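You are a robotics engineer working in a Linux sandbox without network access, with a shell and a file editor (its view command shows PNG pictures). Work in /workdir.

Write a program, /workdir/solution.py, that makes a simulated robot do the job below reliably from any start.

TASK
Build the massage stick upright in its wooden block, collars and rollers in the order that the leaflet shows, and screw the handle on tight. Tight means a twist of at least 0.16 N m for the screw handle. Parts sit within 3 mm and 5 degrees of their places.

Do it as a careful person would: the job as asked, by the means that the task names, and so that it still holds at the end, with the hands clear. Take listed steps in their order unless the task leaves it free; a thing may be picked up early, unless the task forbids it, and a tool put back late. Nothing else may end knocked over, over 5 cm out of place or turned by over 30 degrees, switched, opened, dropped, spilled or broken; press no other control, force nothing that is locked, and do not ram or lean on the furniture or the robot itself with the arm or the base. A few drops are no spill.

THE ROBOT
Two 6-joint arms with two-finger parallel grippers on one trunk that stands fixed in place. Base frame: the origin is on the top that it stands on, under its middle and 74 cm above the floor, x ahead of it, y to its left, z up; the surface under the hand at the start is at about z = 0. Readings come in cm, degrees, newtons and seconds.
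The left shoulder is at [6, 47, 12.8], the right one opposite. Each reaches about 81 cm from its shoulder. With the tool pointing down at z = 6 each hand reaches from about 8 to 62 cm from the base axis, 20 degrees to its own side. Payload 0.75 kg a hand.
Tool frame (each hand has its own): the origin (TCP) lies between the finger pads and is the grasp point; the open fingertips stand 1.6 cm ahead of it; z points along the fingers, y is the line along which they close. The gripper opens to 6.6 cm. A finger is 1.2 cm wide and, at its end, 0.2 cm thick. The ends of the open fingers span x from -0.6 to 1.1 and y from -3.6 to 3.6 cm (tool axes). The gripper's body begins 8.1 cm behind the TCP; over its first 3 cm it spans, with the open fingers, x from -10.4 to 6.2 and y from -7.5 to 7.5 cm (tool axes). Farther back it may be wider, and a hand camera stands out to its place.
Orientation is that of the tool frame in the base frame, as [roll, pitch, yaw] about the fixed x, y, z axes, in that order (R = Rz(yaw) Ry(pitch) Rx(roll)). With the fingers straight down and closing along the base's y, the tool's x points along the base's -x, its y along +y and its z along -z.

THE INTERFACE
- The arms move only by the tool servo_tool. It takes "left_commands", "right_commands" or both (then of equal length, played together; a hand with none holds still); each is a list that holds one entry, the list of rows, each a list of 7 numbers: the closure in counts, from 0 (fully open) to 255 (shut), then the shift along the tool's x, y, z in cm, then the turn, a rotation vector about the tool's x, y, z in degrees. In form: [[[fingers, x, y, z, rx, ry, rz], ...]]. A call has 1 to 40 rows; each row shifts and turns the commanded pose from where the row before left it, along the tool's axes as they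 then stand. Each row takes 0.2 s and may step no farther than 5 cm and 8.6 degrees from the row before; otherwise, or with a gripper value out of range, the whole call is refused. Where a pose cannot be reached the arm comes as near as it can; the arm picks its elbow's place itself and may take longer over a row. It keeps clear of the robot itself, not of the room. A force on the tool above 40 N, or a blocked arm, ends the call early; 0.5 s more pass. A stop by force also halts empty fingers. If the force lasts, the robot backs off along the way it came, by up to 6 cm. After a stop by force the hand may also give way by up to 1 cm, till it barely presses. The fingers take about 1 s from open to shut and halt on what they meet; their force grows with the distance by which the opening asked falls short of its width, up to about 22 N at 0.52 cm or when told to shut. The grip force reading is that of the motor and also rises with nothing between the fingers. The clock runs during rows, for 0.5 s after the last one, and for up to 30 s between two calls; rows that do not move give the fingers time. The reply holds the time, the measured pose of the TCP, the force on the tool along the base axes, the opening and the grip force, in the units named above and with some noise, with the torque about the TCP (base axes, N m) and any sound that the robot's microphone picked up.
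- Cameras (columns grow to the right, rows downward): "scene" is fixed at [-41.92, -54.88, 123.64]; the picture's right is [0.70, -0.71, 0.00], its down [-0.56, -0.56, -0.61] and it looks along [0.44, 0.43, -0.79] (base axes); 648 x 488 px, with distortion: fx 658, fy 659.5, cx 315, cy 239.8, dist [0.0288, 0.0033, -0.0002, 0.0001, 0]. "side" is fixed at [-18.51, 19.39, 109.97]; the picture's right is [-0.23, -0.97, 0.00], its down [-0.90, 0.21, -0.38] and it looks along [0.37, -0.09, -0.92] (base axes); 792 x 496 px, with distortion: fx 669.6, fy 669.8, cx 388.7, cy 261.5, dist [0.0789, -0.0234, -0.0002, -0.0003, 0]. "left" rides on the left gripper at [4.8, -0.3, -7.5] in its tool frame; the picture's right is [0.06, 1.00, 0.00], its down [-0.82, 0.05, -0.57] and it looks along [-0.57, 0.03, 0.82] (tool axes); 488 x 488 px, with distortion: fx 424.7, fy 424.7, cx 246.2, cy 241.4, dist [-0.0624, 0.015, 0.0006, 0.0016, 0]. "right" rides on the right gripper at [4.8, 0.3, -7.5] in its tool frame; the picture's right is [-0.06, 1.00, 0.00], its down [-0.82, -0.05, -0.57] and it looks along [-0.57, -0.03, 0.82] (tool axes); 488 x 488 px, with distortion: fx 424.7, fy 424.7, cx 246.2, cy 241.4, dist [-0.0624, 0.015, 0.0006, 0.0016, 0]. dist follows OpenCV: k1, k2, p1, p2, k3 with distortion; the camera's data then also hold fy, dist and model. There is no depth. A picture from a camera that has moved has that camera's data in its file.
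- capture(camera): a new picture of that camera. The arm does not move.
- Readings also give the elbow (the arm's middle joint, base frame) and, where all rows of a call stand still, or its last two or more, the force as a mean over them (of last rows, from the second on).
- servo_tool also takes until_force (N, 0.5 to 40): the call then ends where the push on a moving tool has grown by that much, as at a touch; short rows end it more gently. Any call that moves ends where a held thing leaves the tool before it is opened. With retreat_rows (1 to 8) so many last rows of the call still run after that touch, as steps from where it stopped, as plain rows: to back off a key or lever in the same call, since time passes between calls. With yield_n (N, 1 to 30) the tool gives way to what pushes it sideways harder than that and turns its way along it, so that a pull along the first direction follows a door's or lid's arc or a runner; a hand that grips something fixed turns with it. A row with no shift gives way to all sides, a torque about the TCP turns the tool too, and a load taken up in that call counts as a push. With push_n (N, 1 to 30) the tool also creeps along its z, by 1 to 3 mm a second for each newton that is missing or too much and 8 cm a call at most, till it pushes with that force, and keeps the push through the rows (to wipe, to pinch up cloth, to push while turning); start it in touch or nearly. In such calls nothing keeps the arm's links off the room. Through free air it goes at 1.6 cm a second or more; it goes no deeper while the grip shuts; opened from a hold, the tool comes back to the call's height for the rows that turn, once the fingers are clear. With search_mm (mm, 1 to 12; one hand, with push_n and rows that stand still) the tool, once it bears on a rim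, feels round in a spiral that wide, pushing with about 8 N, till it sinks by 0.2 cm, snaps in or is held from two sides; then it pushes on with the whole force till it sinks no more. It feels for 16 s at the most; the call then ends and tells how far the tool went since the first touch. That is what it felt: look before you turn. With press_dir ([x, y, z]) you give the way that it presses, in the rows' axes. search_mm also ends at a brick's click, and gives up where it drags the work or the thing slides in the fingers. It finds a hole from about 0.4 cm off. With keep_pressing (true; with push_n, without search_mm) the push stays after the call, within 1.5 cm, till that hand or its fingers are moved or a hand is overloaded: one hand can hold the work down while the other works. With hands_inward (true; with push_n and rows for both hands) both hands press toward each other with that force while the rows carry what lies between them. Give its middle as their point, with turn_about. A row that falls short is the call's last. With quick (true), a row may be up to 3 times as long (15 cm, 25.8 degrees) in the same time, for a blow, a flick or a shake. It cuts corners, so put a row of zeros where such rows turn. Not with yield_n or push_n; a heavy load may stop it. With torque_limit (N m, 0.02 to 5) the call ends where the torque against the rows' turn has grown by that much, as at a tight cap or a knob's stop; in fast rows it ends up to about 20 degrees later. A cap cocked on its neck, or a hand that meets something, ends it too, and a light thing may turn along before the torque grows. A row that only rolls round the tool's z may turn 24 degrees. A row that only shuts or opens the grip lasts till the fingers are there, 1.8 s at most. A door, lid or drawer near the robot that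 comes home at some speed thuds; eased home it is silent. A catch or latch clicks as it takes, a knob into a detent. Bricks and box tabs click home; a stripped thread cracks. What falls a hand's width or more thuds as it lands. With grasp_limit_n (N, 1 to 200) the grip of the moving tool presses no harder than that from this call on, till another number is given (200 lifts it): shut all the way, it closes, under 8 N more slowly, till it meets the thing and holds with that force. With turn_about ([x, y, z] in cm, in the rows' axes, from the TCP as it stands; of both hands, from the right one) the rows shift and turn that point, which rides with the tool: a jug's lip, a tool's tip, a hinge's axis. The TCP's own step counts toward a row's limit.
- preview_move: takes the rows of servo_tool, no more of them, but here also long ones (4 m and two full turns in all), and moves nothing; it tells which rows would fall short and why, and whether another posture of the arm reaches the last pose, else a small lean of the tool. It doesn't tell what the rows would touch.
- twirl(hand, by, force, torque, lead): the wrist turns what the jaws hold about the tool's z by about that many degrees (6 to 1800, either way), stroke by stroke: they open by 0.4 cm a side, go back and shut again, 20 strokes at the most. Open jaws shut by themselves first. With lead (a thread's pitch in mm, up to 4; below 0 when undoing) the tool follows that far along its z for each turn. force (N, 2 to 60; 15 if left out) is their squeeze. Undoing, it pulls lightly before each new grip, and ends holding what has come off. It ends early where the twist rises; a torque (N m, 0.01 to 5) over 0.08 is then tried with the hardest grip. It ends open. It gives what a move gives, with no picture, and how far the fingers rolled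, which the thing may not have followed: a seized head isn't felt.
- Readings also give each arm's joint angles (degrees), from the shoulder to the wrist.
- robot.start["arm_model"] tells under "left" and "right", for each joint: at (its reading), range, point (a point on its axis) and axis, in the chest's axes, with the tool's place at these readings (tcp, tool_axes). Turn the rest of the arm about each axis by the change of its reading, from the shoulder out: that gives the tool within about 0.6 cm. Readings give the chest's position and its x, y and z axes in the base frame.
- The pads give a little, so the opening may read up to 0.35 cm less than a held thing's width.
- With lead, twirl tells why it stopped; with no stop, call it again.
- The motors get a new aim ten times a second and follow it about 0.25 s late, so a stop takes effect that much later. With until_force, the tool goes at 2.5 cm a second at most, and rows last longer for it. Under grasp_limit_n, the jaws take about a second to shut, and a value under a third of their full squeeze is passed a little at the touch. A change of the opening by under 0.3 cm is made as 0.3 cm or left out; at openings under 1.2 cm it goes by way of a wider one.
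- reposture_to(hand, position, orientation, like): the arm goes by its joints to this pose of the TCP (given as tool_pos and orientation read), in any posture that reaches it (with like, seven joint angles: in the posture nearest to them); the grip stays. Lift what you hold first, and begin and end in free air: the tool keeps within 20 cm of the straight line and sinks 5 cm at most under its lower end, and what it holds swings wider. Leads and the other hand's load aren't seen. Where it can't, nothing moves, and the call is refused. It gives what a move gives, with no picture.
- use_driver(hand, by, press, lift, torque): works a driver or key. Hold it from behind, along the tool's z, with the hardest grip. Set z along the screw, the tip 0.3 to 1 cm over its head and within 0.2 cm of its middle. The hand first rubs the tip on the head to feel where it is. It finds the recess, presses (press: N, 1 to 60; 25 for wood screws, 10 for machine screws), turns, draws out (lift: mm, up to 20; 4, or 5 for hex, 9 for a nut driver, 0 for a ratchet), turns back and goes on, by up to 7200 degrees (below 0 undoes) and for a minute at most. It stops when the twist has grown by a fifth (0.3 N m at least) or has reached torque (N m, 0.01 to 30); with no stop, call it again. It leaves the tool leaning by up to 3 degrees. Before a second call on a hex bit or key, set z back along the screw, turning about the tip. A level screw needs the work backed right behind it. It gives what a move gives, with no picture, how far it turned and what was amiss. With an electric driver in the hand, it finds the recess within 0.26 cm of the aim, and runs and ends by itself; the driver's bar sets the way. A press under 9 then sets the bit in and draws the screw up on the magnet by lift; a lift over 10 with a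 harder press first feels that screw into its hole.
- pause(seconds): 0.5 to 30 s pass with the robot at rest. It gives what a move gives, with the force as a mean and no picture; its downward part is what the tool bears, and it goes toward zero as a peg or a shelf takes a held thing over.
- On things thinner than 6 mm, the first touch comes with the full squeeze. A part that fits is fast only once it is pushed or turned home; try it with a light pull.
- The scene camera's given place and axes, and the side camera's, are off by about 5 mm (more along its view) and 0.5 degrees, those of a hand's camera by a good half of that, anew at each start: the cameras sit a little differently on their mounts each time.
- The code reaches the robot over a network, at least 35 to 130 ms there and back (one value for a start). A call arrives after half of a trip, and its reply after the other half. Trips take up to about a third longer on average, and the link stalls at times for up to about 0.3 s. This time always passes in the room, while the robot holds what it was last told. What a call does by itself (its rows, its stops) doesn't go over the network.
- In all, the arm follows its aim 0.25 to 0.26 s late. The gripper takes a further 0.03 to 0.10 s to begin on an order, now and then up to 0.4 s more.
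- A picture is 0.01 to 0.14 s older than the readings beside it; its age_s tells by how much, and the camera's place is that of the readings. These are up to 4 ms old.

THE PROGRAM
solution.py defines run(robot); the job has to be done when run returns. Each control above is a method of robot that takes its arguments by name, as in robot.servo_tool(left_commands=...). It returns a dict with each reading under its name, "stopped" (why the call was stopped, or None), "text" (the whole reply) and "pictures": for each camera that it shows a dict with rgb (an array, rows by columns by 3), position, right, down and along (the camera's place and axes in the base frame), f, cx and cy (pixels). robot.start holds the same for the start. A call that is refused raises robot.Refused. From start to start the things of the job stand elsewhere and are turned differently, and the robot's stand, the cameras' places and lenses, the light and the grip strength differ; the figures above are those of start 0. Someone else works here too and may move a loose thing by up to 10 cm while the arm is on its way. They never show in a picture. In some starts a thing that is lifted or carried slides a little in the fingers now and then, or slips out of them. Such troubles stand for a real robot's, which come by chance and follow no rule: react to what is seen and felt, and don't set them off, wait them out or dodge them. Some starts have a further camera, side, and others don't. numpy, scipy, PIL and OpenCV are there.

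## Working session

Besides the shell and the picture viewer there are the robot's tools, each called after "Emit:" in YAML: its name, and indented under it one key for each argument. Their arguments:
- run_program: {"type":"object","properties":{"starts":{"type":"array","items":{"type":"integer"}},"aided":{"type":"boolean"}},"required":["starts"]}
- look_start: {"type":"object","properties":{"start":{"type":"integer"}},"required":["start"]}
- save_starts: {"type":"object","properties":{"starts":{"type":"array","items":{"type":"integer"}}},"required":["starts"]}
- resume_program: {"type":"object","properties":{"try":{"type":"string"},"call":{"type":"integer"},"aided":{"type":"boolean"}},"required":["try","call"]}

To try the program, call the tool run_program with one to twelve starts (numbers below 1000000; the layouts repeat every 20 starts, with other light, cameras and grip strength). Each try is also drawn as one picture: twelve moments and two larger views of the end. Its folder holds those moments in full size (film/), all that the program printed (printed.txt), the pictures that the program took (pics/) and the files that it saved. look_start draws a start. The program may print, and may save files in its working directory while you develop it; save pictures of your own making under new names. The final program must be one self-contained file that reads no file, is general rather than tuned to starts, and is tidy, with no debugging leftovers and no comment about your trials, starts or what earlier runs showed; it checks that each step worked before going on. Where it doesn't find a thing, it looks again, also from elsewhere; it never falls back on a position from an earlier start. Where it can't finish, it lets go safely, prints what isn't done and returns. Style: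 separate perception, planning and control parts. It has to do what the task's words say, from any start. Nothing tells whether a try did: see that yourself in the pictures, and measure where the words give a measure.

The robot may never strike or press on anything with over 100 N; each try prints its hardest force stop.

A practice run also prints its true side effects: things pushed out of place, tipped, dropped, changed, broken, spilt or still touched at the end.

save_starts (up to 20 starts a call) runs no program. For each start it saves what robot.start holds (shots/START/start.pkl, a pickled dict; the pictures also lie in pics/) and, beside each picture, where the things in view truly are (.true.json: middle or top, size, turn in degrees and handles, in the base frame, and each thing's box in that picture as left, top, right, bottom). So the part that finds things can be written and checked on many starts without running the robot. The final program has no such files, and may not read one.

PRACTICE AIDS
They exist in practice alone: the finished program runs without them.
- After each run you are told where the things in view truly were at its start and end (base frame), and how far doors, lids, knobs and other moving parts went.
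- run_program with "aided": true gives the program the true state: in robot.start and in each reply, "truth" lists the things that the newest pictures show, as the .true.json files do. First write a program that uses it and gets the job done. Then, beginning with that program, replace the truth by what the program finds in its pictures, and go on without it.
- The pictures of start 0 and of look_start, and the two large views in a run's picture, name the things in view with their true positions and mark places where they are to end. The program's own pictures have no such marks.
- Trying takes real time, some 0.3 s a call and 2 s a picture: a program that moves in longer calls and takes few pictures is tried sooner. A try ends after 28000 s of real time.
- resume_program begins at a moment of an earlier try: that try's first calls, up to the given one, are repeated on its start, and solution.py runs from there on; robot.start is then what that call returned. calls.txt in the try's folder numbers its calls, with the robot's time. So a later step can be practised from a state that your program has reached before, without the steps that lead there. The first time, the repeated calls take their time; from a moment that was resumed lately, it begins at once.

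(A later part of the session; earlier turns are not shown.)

View /workdir/tmp/side0.png

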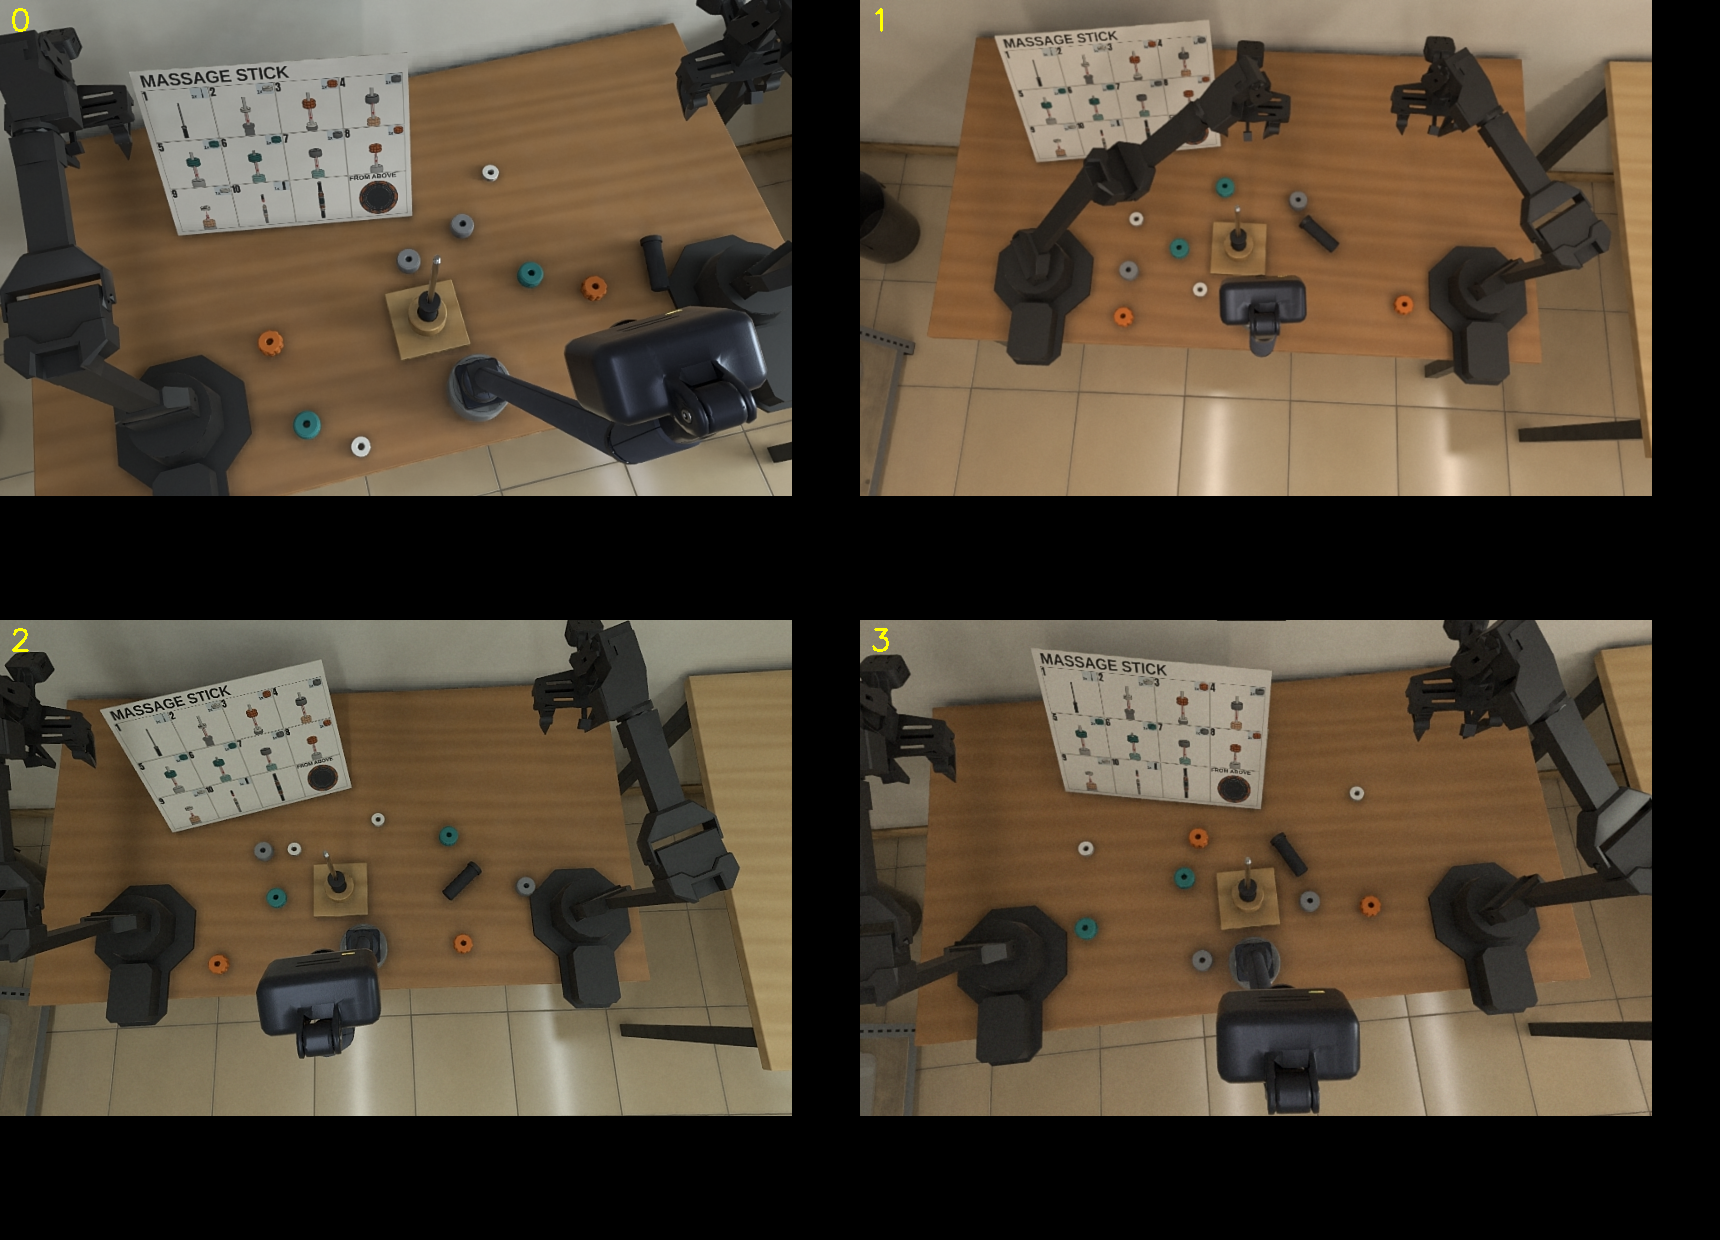

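View /workdir/tmp/scene0.png

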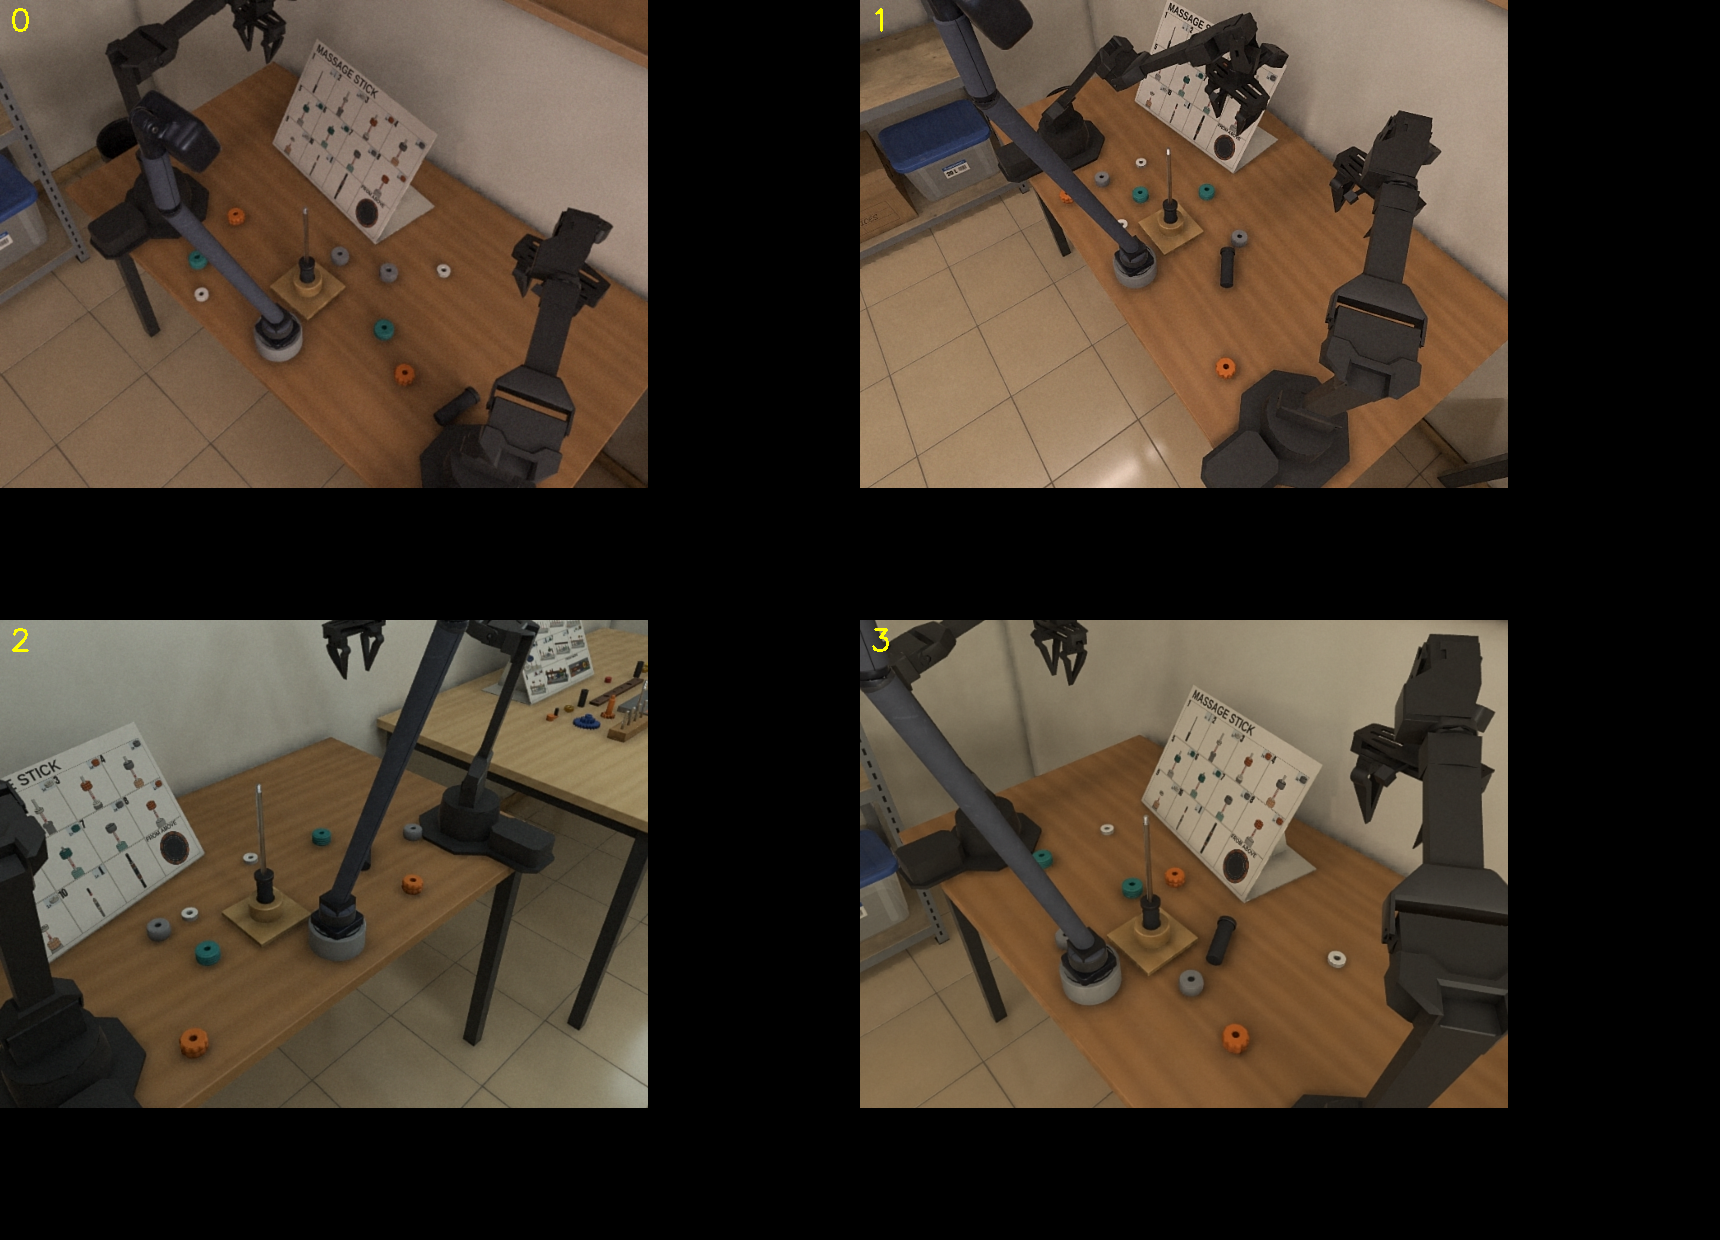

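View /workdir/tmp/side1.png

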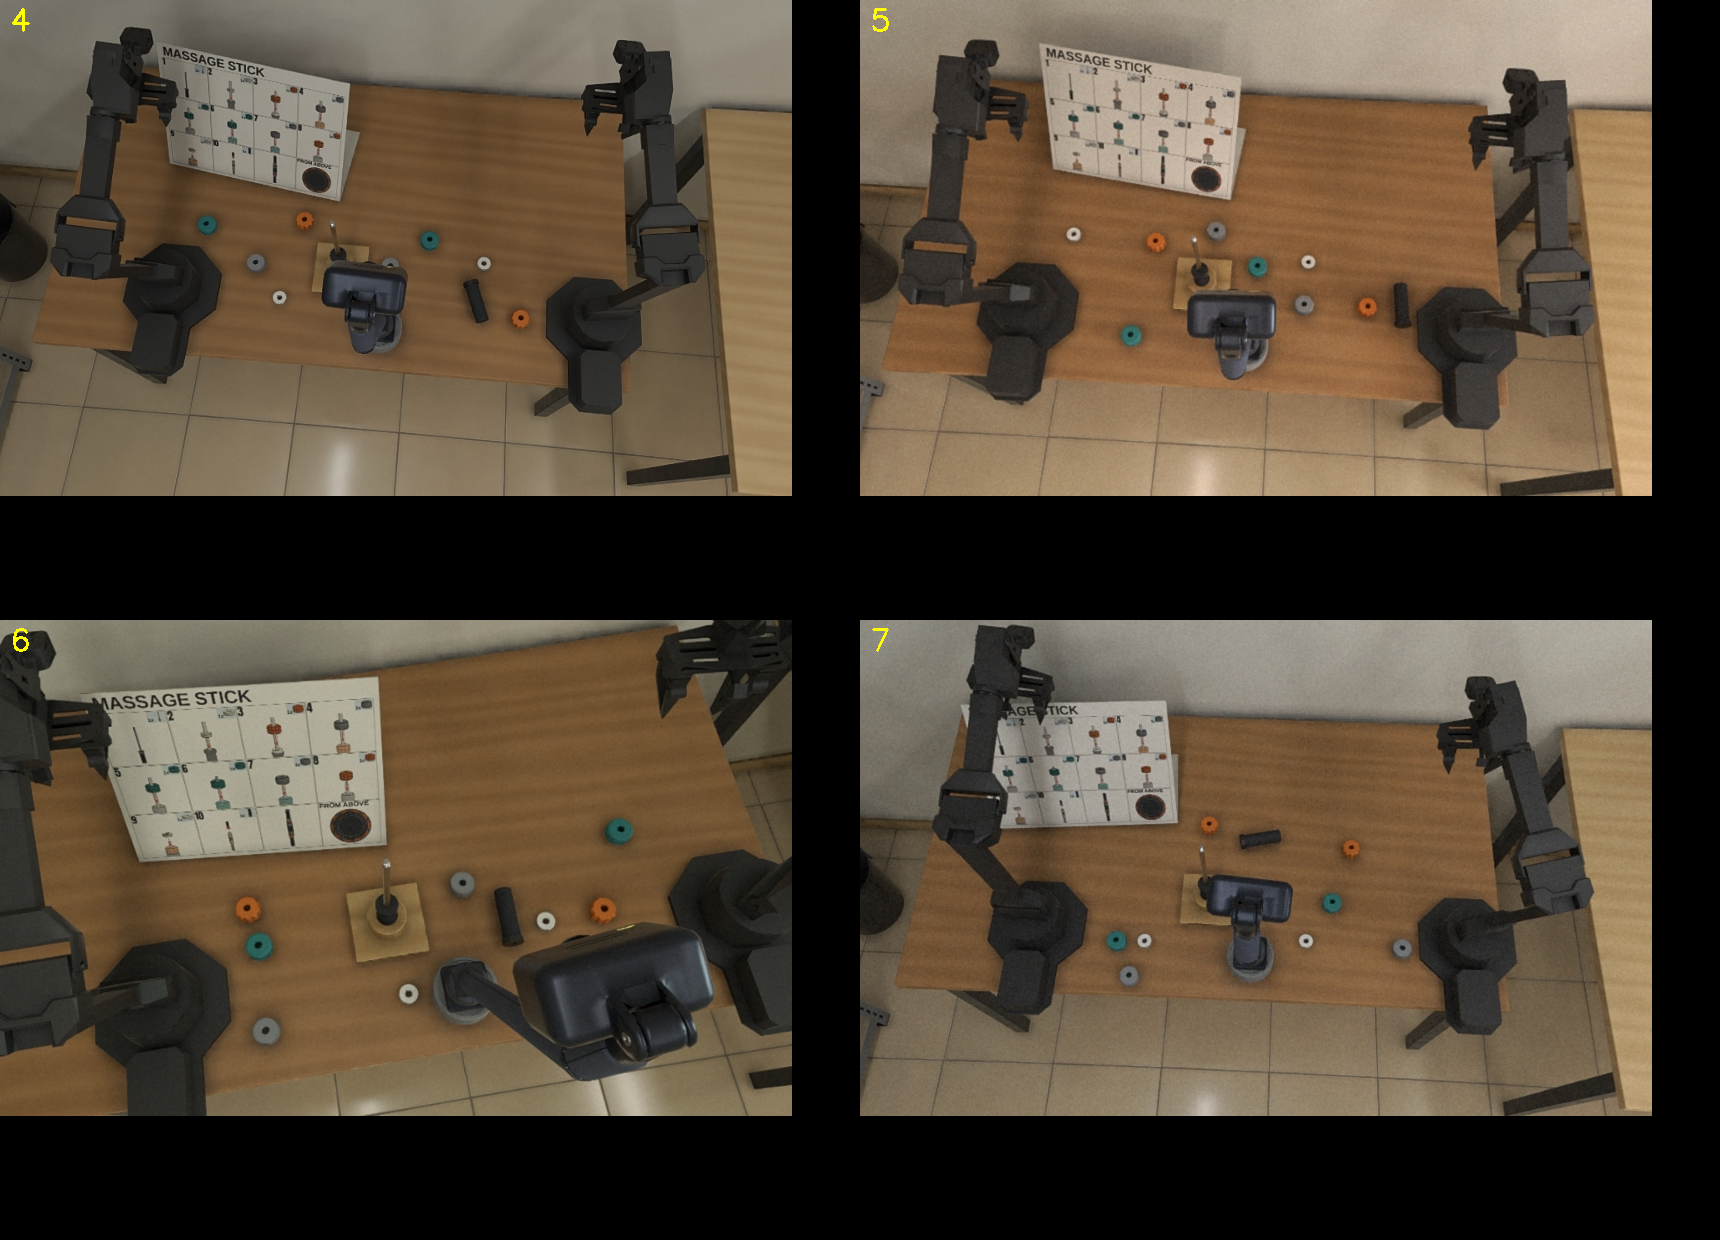

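```bash
cd /workdir; python3 -c "
import json,pickle
for s in range(20):
    d={}
    for c in ['scene','side','left','right']:
        for t in json.load(open(f'shots/{s}/pics/000_{c}.true.json'))['things']:
            d.setdefault((t['name'],tuple(t.get('centre',t.get('top',[])))),[t,[]])[1].append(c[:2])
    st=pickle.load(open(f'shots/{s}/start.pkl','rb'))
    print('==',s,'L',st['left_tool_pos'],'R',st['right_tool_pos'],'sh',st['arm_model']['left']['point'][1],st['chest position'],'scene',st['pictures']['scene']['position'],'side',st['pictures']['side']['position'])
    print('   '+'; '.join(f\"{k[0][:7]} {k[1][0]:.0f},{k[1][1]:.0f}\"+(f\" y{v[0]['yaw']:.0f} t{v[0]['tilt']} {v[0]['size']}\" if k[0] in('screw handle','leaflet') or 'roller' not in k[0] and 'collar' not in k[0] else '')+('' if 'sc' in v[1] else ' NOSC') for k,v in sorted(d.items())))
    print('   ',set((k[0],tuple(v[0]['size']),v[0]['tilt']) for k,v in d.items() if 'oll' in k[0]))
"
```

```text
== 0 L [39.66, 46.96, 28.01] R [26.92, -38.84, 28.58] sh [6.0, 47.0, 0.0] [-0.0, -0.01, 12.79] scene [-41.92 -54.88 123.64] side [-18.51  19.39 109.97]
   end col -4,20; end col 38,-14; knobbly 12,-24; knobbly 15,32; leaflet 46,22 y-98 t0 [42.0, 19.3, 26.5]; ribbed  1,28; ribbed  17,-14; screw h 14,-36 y169 t92 [3.6, 3.6, 9.4]; smooth  24,6; smooth  29,-6
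    {('end collar', (3.0, 3.0, 1.0), 0), ('ribbed roller', (4.1, 4.1, 2.4), 0), ('knobbly roller', (4.1, 4.1, 2.4), 0), ('smooth roller', (4.1, 4.1, 2.4), 0)}
== 1 L [28.56, 4.05, 28.4] R [30.42, -28.71, 28.54] sh [6.0, 47.0, 0.0] [0.02, -0.01, 12.8] scene [-23.23 -50.37  92.77] side [-29.66   1.24 146.72]
   end col 4,13; end col 19,28; handled 14,5 y-90 t0 [3.6, 3.5, 26.8]; knobbly -3,29; knobbly 2,-31; leaflet 45,32 y-82 t0 [42.0, 19.3, 26.5]; ribbed  13,18; ribbed  28,9; screw h 17,-13 y-130 t92 [3.6, 3.6, 9.4]; smooth  7,29; smooth  25,-8; wooden  14,5 y-90 t0 [12.0, 12.0, 4.6]
    {('end collar', (3.0, 3.0, 1.0), 0), ('ribbed roller', (4.1, 4.1, 2.4), 0), ('knobbly roller', (4.1, 4.1, 2.4), 0), ('smooth roller', (4.1, 4.1, 2.4), 0)}
== 2 L [30.03, 47.01, 32.45] R [33.27, -37.37, 32.43] sh [6.0, 47.0, 0.0] [0.01, -0.02, 12.81] scene [-54.98  55.86  73.35] side [-14.89  -5.95 115.08]
   end col 23,15; end col 30,-4; knobbly -2,31; knobbly 0,-21; leaflet 43,25 y-77 t0 [42.0, 19.3, 26.5]; ribbed  12,19; ribbed  25,-20; screw h 14,-22 y133 t92 [3.6, 3.6, 9.4]; smooth  12,-36; smooth  23,22
    {('end collar', (3.0, 3.0, 1.0), 0), ('ribbed roller', (4.1, 4.1, 2.4), 0), ('knobbly roller', (4.1, 4.1, 2.4), 0), ('smooth roller', (4.1, 4.1, 2.4), 0)}
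== 3 L [30.05, 46.95, 32.44] R [28.36, -30.81, 35.81] sh [6.0, 47.0, 0.0] [-0.0, 0.0, 12.8] scene [-27.73 -52.95  75.64] side [-11.54   2.65 109.04]
   end col 27,32; end col 34,-26; handled 14,0 y-90 t0 [3.6, 3.5, 26.8]; knobbly 9,-24; knobbly 27,9; leaflet 46,14 y-101 t0 [42.0, 19.3, 26.5]; ribbed  10,33; ribbed  19,12; screw h 22,-10 y-151 t92 [3.6, 3.6, 9.4]; smooth  2,10; smooth  12,-12
    {('end collar', (3.0, 3.0, 1.0), 0), ('ribbed roller', (4.1, 4.1, 2.4), 0), ('knobbly roller', (4.1, 4.1, 2.4), 0), ('smooth roller', (4.1, 4.1, 2.4), 0)}
== 4 L [30.06, 46.93, 32.47] R [35.73, -41.49, 31.63] sh [6.0, 47.0, 0.0] [-0.0, -0.01, 12.8] scene [ -87.87 -102.09  123.22] side [-37.51  -4.98 148.39]
   end col 6,23; end col 18,-22; knobbly 5,-31; knobbly 24,20; leaflet 43,32 y-99 t0 [42.0, 19.3, 26.5]; ribbed  21,42; ribbed  22,-10; screw h 8,-21 y-161 t92 [3.6, 3.6, 9.4]; smooth  13,29; smooth  15,-1
    {('end collar', (3.0, 3.0, 1.0), 0), ('ribbed roller', (4.1, 4.1, 2.4), 0), ('knobbly roller', (4.1, 4.1, 2.4), 0), ('smooth roller', (4.1, 4.1, 2.4), 0)}
== 5 L [30.06, 46.93, 32.49] R [28.51, -43.95, 33.83] sh [6.0, 47.0, 0.0] [0.01, -0.0, 12.82] scene [-35.87 -45.5   89.48] side [-34.15  -3.09 143.61]
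   end col 20,-13; end col 24,40; knobbly 10,-26; knobbly 23,21; leaflet 47,25 y-97 t0 [42.0, 19.3, 26.5]; ribbed  1,24; ribbed  18,-2; screw h 11,-33 y2 t92 [3.6, 3.6, 9.4]; smooth  10,-12; smooth  26,8
    {('end collar', (3.0, 3.0, 1.0), 0), ('ribbed roller', (4.1, 4.1, 2.4), 0), ('knobbly roller', (4.1, 4.1, 2.4), 0), ('smooth roller', (4.1, 4.1, 2.4), 0)}
== 6 L [30.08, 47.0, 32.45] R [26.71, -32.24, 33.17] sh [6.0, 47.0, 0.0] [0.0, -0.01, 12.79] scene [-43.93 -51.13  72.61] side [-18.79  14.56 109.99]
   end col 1,9; end col 9,-16; knobbly 10,-25; knobbly 19,32; leaflet 39,28 y-95 t0 [42.0, 19.3, 26.5]; ribbed  13,31; ribbed  23,-32; screw h 11,-10 y-2 t92 [3.6, 3.6, 9.4]; smooth  -1,31; smooth  18,-3
    {('end collar', (3.0, 3.0, 1.0), 0), ('ribbed roller', (4.1, 4.1, 2.4), 0), ('knobbly roller', (4.1, 4.1, 2.4), 0), ('smooth roller', (4.1, 4.1, 2.4), 0)}
== 7 L [39.72, 46.94, 30.5] R [31.21, -40.08, 31.04] sh [6.0, 47.0, 0.0] [0.02, -0.0, 12.81] scene [-37.28 -66.18  69.88] side [-42.79  -1.27 145.02]
   end col 3,23; end col 5,-12; knobbly 27,-22; knobbly 32,11; leaflet 40,40 y-85 t0 [42.0, 19.3, 26.5]; ribbed  3,29; ribbed  14,-18; screw h 29,-1 y-76 t92 [3.6, 3.6, 9.4]; smooth  -5,26; smooth  4,-33
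    {('end collar', (3.0, 3.0, 1.0), 0), ('ribbed roller', (4.1, 4.1, 2.4), 0), ('knobbly roller', (4.1, 4.1, 2.4), 0), ('smooth roller', (4.1, 4.1, 2.4), 0)}
== 8 L [31.81, 15.34, 28.47] R [28.2, -6.24, 28.4] sh [6.0, 47.0, 0.0] [0.01, 0.02, 12.79] scene [-21.46 -42.55  86.15] side [ -8.04  21.14 112.25]
   end col 12,28; end col 16,33; handled 14,10 y-90 t0 [3.6, 3.5, 26.8]; knobbly -3,9; knobbly 6,-16; leaflet 38,41 y-86 t0 [42.0, 19.3, 26.5]; ribbed  -3,17; ribbed  19,-2; screw h 15,-17 y129 t92 [3.6, 3.6, 9.4]; smooth  5,21; smooth  26,10; wooden  14,10 y-90 t0 [12.0, 12.0, 4.6]
    {('end collar', (3.0, 3.0, 1.0), 0), ('ribbed roller', (4.1, 4.1, 2.4), 0), ('knobbly roller', (4.1, 4.1, 2.4), 0), ('smooth roller', (4.1, 4.1, 2.4), 0)}
== 9 L [27.76, 7.81, 28.43] R [29.69, -19.14, 28.46] sh [6.0, 47.0, 0.0] [-0.02, 0.01, 12.8] scene [-31.01 -39.72  93.52] side [ -7.44  19.05 113.89]
   end col 7,29; end col 10,22; handled 14,10 y-90 t0 [3.6, 3.5, 26.8]; knobbly -1,30; knobbly 13,-8; leaflet 47,27 y-98 t0 [42.0, 19.3, 26.5]; ribbed  19,27; ribbed  25,8; screw h 24,-29 y6 t92 [3.6, 3.6, 9.4]; smooth  0,24; smooth  23,-17; wooden  14,10 y-90 t0 [12.0, 12.0, 4.6]
    {('end collar', (3.0, 3.0, 1.0), 0), ('ribbed roller', (4.1, 4.1, 2.4), 0), ('knobbly roller', (4.1, 4.1, 2.4), 0), ('smooth roller', (4.1, 4.1, 2.4), 0)}
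== 10 L [30.06, 46.96, 32.48] R [27.42, -31.51, 35.28] sh [6.0, 47.0, 0.0] [0.01, -0.0, 12.81] scene [-39.46 -35.61  86.51] side [ -9.98  23.14 109.5 ]
   end col -2,30; end col 19,-33; handled 14,0 y-90 t0 [3.6, 3.5, 26.8]; knobbly 6,22; knobbly 11,-28; leaflet 43,27 y-94 t0 [42.0, 19.3, 26.5]; ribbed  9,30; ribbed  16,17; screw h 23,-24 y-32 t92 [3.6, 3.6, 9.4]; smooth  21,29; smooth  24,9
    {('end collar', (3.0, 3.0, 1.0), 0), ('ribbed roller', (4.1, 4.1, 2.4), 0), ('knobbly roller', (4.1, 4.1, 2.4), 0), ('smooth roller', (4.1, 4.1, 2.4), 0)}
== 11 L [30.06, 46.99, 32.46] R [28.8, -42.19, 34.25] sh [6.0, 47.0, 0.0] [-0.03, 0.0, 12.81] scene [-31.02 -58.74  91.07] side [ 11.17  -9.14 120.96]
   end col 13,26; end col 16,-18; knobbly 18,37; knobbly 26,-22; leaflet 41,36 y-86 t0 [42.0, 19.3, 26.5]; ribbed  -1,23; ribbed  3,-16; screw h 12,-9 y-95 t92 [3.6, 3.6, 9.4]; smooth  7,-30; smooth  22,-5
    {('end collar', (3.0, 3.0, 1.0), 0), ('ribbed roller', (4.1, 4.1, 2.4), 0), ('knobbly roller', (4.1, 4.1, 2.4), 0), ('smooth roller', (4.1, 4.1, 2.4), 0)}
== 12 L [39.66, 47.02, 28.09] R [29.74, -37.97, 28.63] sh [6.0, 47.0, 0.0] [-0.01, 0.0, 12.8] scene [-29.81  36.76  99.12] side [ -8.15 -19.13 111.44]
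   end col 7,14; end col 28,-24; knobbly 11,24; knobbly 24,-15; leaflet 44,18 y-73 t0 [42.0, 19.3, 26.5]; ribbed  -2,25; ribbed  37,-12; screw h 4,-22 y168 t92 [3.6, 3.6, 9.4]; smooth  14,-33; smooth  21,14
    {('end collar', (3.0, 3.0, 1.0), 0), ('ribbed roller', (4.1, 4.1, 2.4), 0), ('knobbly roller', (4.1, 4.1, 2.4), 0), ('smooth roller', (4.1, 4.1, 2.4), 0)}
== 13 L [39.68, 46.95, 28.05] R [36.69, -34.6, 28.56] sh [6.0, 47.0, 0.0] [-0.01, 0.0, 12.79] scene [-22.25 -47.03  88.97] side [ -6.44   6.38 112.66]
   end col -2,17; end col 14,-18; knobbly 24,-12; knobbly 28,14; leaflet 47,27 y-82 t0 [42.0, 19.3, 26.5]; ribbed  16,29; ribbed  27,2; screw h 13,-6 y-176 t92 [3.6, 3.6, 9.4]; smooth  24,-31; smooth  27,29
    {('end collar', (3.0, 3.0, 1.0), 0), ('ribbed roller', (4.1, 4.1, 2.4), 0), ('knobbly roller', (4.1, 4.1, 2.4), 0), ('smooth roller', (4.1, 4.1, 2.4), 0)}
== 14 L [39.63, 47.01, 28.15] R [31.39, -48.86, 28.59] sh [6.0, 47.0, 0.0] [-0.01, 0.02, 12.79] scene [-20.87  58.81  96.16] side [ -9.39 -25.48 117.18]
   end col 14,19; end col 32,-21; knobbly 1,13; knobbly 8,-22; leaflet 48,23 y-79 t0 [42.0, 19.3, 26.5]; ribbed  7,24; ribbed  28,-8; screw h 11,-14 y-162 t92 [3.6, 3.6, 9.4]; smooth  6,-30; smooth  30,2
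    {('end collar', (3.0, 3.0, 1.0), 0), ('ribbed roller', (4.1, 4.1, 2.4), 0), ('knobbly roller', (4.1, 4.1, 2.4), 0), ('smooth roller', (4.1, 4.1, 2.4), 0)}
== 15 L [30.06, 47.05, 32.45] R [30.86, -32.01, 35.29] sh [6.0, 47.0, 0.0] [-0.0, -0.01, 12.81] scene [-37.3   56.45  90.26] side [-12.45  -1.11 115.97]
   end col 19,15; end col 24,-2; knobbly 8,24; knobbly 24,-14; leaflet 43,16 y-84 t0 [42.0, 19.3, 26.5]; ribbed  1,-35; ribbed  5,34; screw h 18,-24 y92 t92 [3.6, 3.6, 9.4]; smooth  -1,12; smooth  33,-31
    {('end collar', (3.0, 3.0, 1.0), 0), ('ribbed roller', (4.1, 4.1, 2.4), 0), ('knobbly roller', (4.1, 4.1, 2.4), 0), ('smooth roller', (4.1, 4.1, 2.4), 0)}
== 16 L [27.81, 7.68, 28.39] R [28.39, -21.07, 28.49] sh [6.0, 47.0, 0.0] [-0.01, 0.01, 12.79] scene [-39.3  -66.89  69.89] side [ 10.08 -13.54 117.87]
   end col 22,34; end col 30,-4; handled 14,10 y-90 t0 [3.6, 3.5, 26.8]; knobbly 6,-19; knobbly 18,22; leaflet 43,34 y-89 t0 [42.0, 19.3, 26.5]; ribbed  1,17; ribbed  18,44; screw h 26,6 y49 t92 [3.6, 3.6, 9.4]; smooth  6,28; smooth  21,-32; wooden  14,10 y-90 t0 [12.0, 12.0, 4.6]
    {('end collar', (3.0, 3.0, 1.0), 0), ('ribbed roller', (4.1, 4.1, 2.4), 0), ('knobbly roller', (4.1, 4.1, 2.4), 0), ('smooth roller', (4.1, 4.1, 2.4), 0)}
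== 17 L [39.63, 47.09, 27.92] R [35.25, -30.21, 28.52] sh [6.0, 47.0, 0.0] [-0.0, 0.01, 12.81] scene [-62.47  82.11 101.72] side [-10.8    2.33 116.86]
   end col 4,19; end col 23,17; knobbly 14,27; knobbly 22,-5; leaflet 43,26 y-76 t0 [42.0, 19.3, 26.5]; ribbed  1,9; ribbed  12,-8; screw h 29,-21 y38 t92 [3.6, 3.6, 9.4]; smooth  2,-31; smooth  15,20
    {('end collar', (3.0, 3.0, 1.0), 0), ('ribbed roller', (4.1, 4.1, 2.4), 0), ('knobbly roller', (4.1, 4.1, 2.4), 0), ('smooth roller', (4.1, 4.1, 2.4), 0)}
== 18 L [30.09, 46.96, 32.48] R [29.81, -44.98, 33.82] sh [6.0, 47.0, 0.0] [0.0, 0.0, 12.81] scene [-43.7   79.65 109.12] side [ 24.76  -9.45 115.85]
   end col 0,35; end col 27,-28; knobbly 14,-3; knobbly 16,27; leaflet 38,33 y-85 t0 [42.0, 19.3, 26.5]; ribbed  4,26; ribbed  12,-18; screw h 34,-19 y-176 t92 [3.6, 3.6, 9.4]; smooth  24,-2; smooth  24,-10
    {('end collar', (3.0, 3.0, 1.0), 0), ('ribbed roller', (4.1, 4.1, 2.4), 0), ('knobbly roller', (4.1, 4.1, 2.4), 0), ('smooth roller', (4.1, 4.1, 2.4), 0)}
== 19 L [39.64, 46.97, 27.98] R [29.92, -45.42, 28.61] sh [6.0, 47.0, 0.0] [-0.01, -0.0, 12.79] scene [  1.14 -62.08  99.45] side [-38.82 -10.6  147.49]
   end col -3,36; end col 20,-28; knobbly 3,-22; knobbly 20,33; leaflet 48,31 y-78 t0 [42.0, 19.3, 26.5]; ribbed  9,31; ribbed  20,-12; screw h 16,-4 y-25 t92 [3.6, 3.6, 9.4]; smooth  3,21; smooth  18,-20
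    {('end collar', (3.0, 3.0, 1.0), 0), ('ribbed roller', (4.1, 4.1, 2.4), 0), ('knobbly roller', (4.1, 4.1, 2.4), 0), ('smooth roller', (4.1, 4.1, 2.4), 0)}
```

```bash
cd /workdir; cat > lib.py <<'E'
import json,pickle,cv2,numpy as np
def load(s):
    st=pickle.load(open(f'shots/{s}/start.pkl','rb'))
    d={}
    for c in st['pictures']:
        for t in json.load(open(f'shots/{s}/pics/000_{c}.true.json'))['things']:
            d.setdefault((t['name'],tuple(t.get('centre',t.get('top',[])))),t)
    return st,list(d.values())
def proj(p,X):
    X=np.asarray(X,float); d=X-np.array(p['position'])
    z=d@np.array(p['along']); x=d@np.array(p['right'])/z; y=d@np.array(p['down'])/z
    k1,k2,p1,p2,k3=p.get('dist',[0]*5); r=x*x+y*y; g=1+k1*r+k2*r*r+k3*r**3
    xd=x*g+2*p1*x*y+p2*(r+2*x*x); yd=y*g+p1*(r+2*y*y)+2*p2*x*y
    return np.stack([p['f']*xd+p['cx'],p.get('fy',p['f'])*yd+p['cy']],-1)
def tile(ims,n):
    h=max(i.shape[0] for i in ims); w=max(i.shape[1] for i in ims)
    r=(len(ims)+n-1)//n; o=np.zeros((r*h,n*w,3),np.uint8)
    for k,i in enumerate(ims): o[k//n*h:k//n*h+i.shape[0],k%n*w:k%n*w+i.shape[1]]=i
    return o
E
python3 -c "
from lib import *
ims=[]
for s in range(20):
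    st,T=load(s)
    t=[t for t in json.load(open(f'shots/{s}/pics/000_side.true.json'))['things'] if t['name']=='leaflet'][0]
    b=t['box']; im=st['pictures']['side']['rgb'][max(b[1],0):b[3],max(b[0],0):b[2],::-1]
    ims.append(cv2.resize(im,(340,240),interpolation=cv2.INTER_CUBIC))
    if s in(1,3): print([t for t in T if 'handled' in t['name'] or 'wooden' in t['name']])
cv2.imwrite('tmp/a.png',tile(ims,5))
"
```

```text
[{'name': 'handled rod', 'centre': [13.5, 5.0, 14.6], 'size': [3.6, 3.5, 26.8], 'yaw': -90.0, 'tilt': 0, 'foot_top_z': [1.2, 28.0], 'box': [303, 147, 317, 224]}, {'name': 'wooden block', 'centre': [13.5, 5.0, 2.3], 'size': [12.0, 12.0, 4.6], 'yaw': -90.0, 'tilt': 0, 'foot_top_z': [0.0, 4.6], 'box': [278, 201, 344, 256]}]
[{'name': 'handled rod', 'centre': [13.5, 0.0, 14.6], 'size': [3.6, 3.5, 26.8], 'yaw': -90.0, 'tilt': 0, 'foot_top_z': [1.2, 28.0], 'box': [280, 195, 301, 310]}]
```

View /workdir/tmp/a.png

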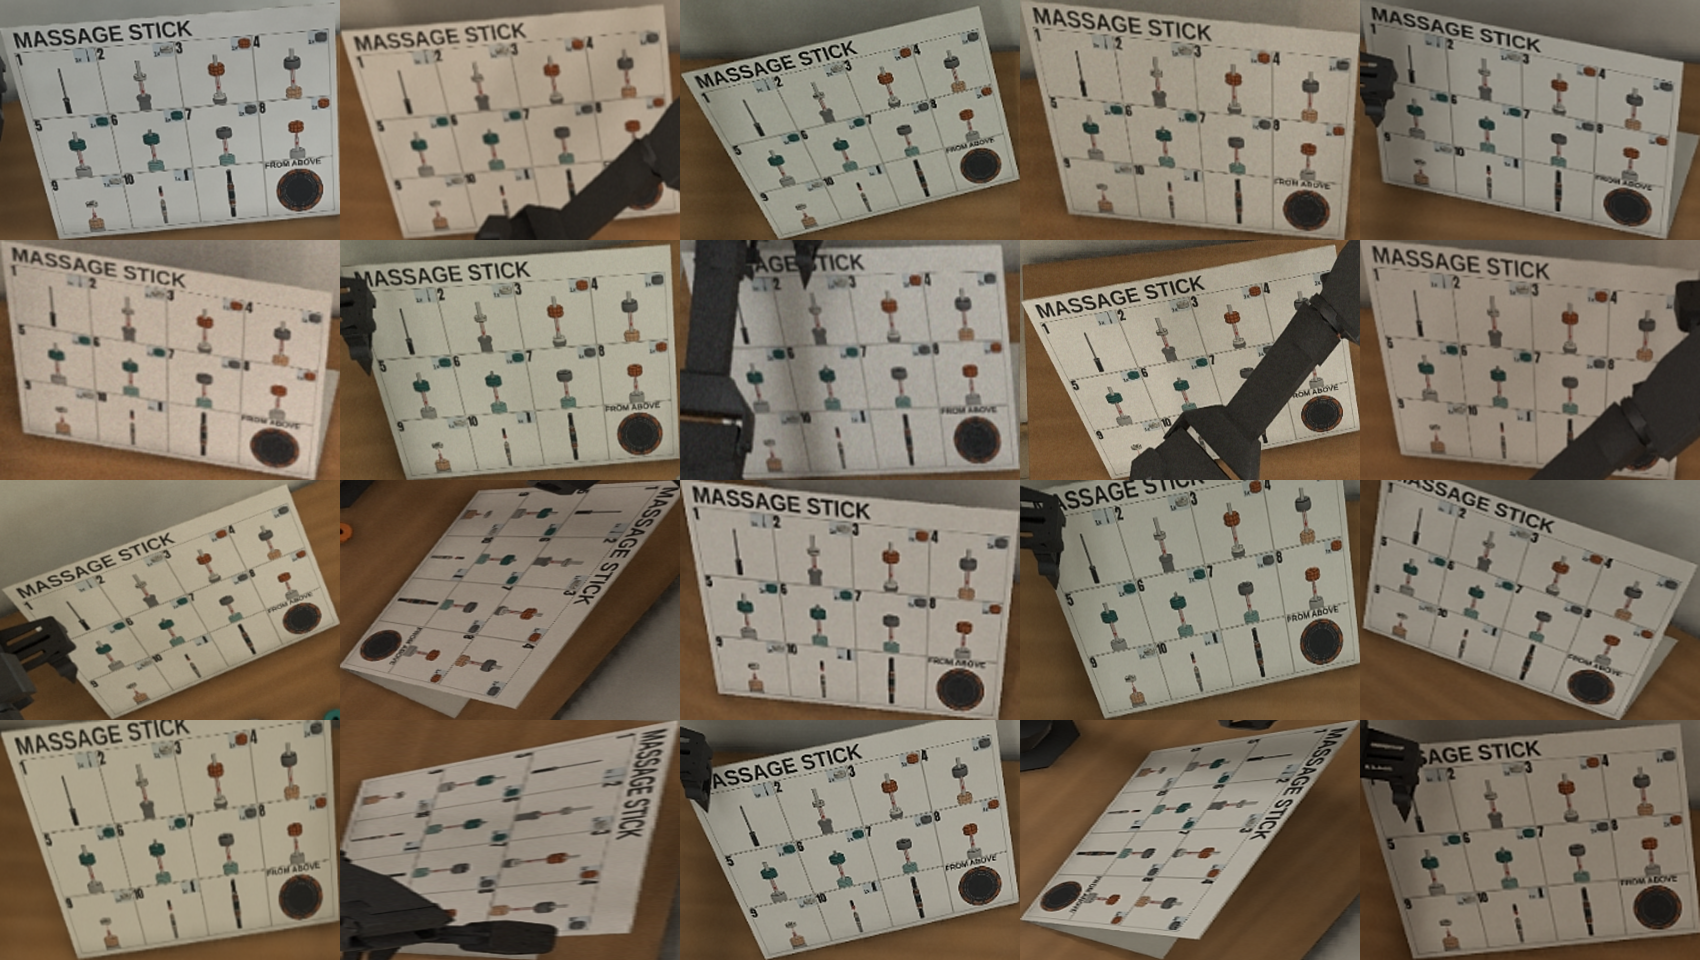

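Emit:
look_start:
  start: 8

```text
time_s: 0.0
left_tool_pos: [31.81, 15.34, 28.47]
left_orientation: [179.3, -0.5, 179.7]
left_force: [-0.1, 0.7, 0.2]
left_wrist_torque: [0.01, 0.0, -0.01]
left_grip_width: 6.6
left_grasp_force: 0.1
left_joint angles: [50.8, 12.0, 0.0, 63.4, 0.0, 105.4, 50.5]
left_elbow: [13.59, 37.59, 40.89]
right_tool_pos: [28.2, -6.24, 28.4]
right_orientation: [-179.1, -0.5, -179.8]
right_force: [0.6, 1.0, 0.3]
right_wrist_torque: [-0.05, 0.0, -0.01]
right_grip_width: 6.6
right_grasp_force: 0.0
right_joint angles: [61.4, 27.4, 0.0, 39.6, 0.0, 113.9, 61.2]
right_elbow: [15.11, -30.23, 36.71]
chest position: [0.01, 0.02, 12.79]
chest axes: [[1.0, -0.0004, 0.0], [0.0004, 1.0, 0.0], [0.0, 0.0, 1.0]]
pictures: runs/002_start8/pics/000_scene.png, runs/002_start8/pics/000_right.png, runs/002_start8/pics/000_left.png, runs/002_start8/pics/000_side.png
```

```bash
cd /workdir; python3 -c "
from lib import *
ims=[cv2.imread(f'runs/002_start8/pics/000_{c}.png') for c in ['scene','side','left','right']]
cv2.imwrite('tmp/a.png',tile(ims,2))
ims=[]
for s in [8,9,10,11,12,13,14,15,16,17,18,19]:
    im=cv2.imread(f'shots/{s}/pics/000_scene.png'); cv2.putText(im,str(s),(10,30),0,1,(0,255,255),2); ims.append(cv2.resize(im,None,fx=.75,fy=.75,interpolation=cv2.INTER_AREA))
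cv2.imwrite('tmp/b.png',tile(ims,4))
"
```

```text
(no output)
```

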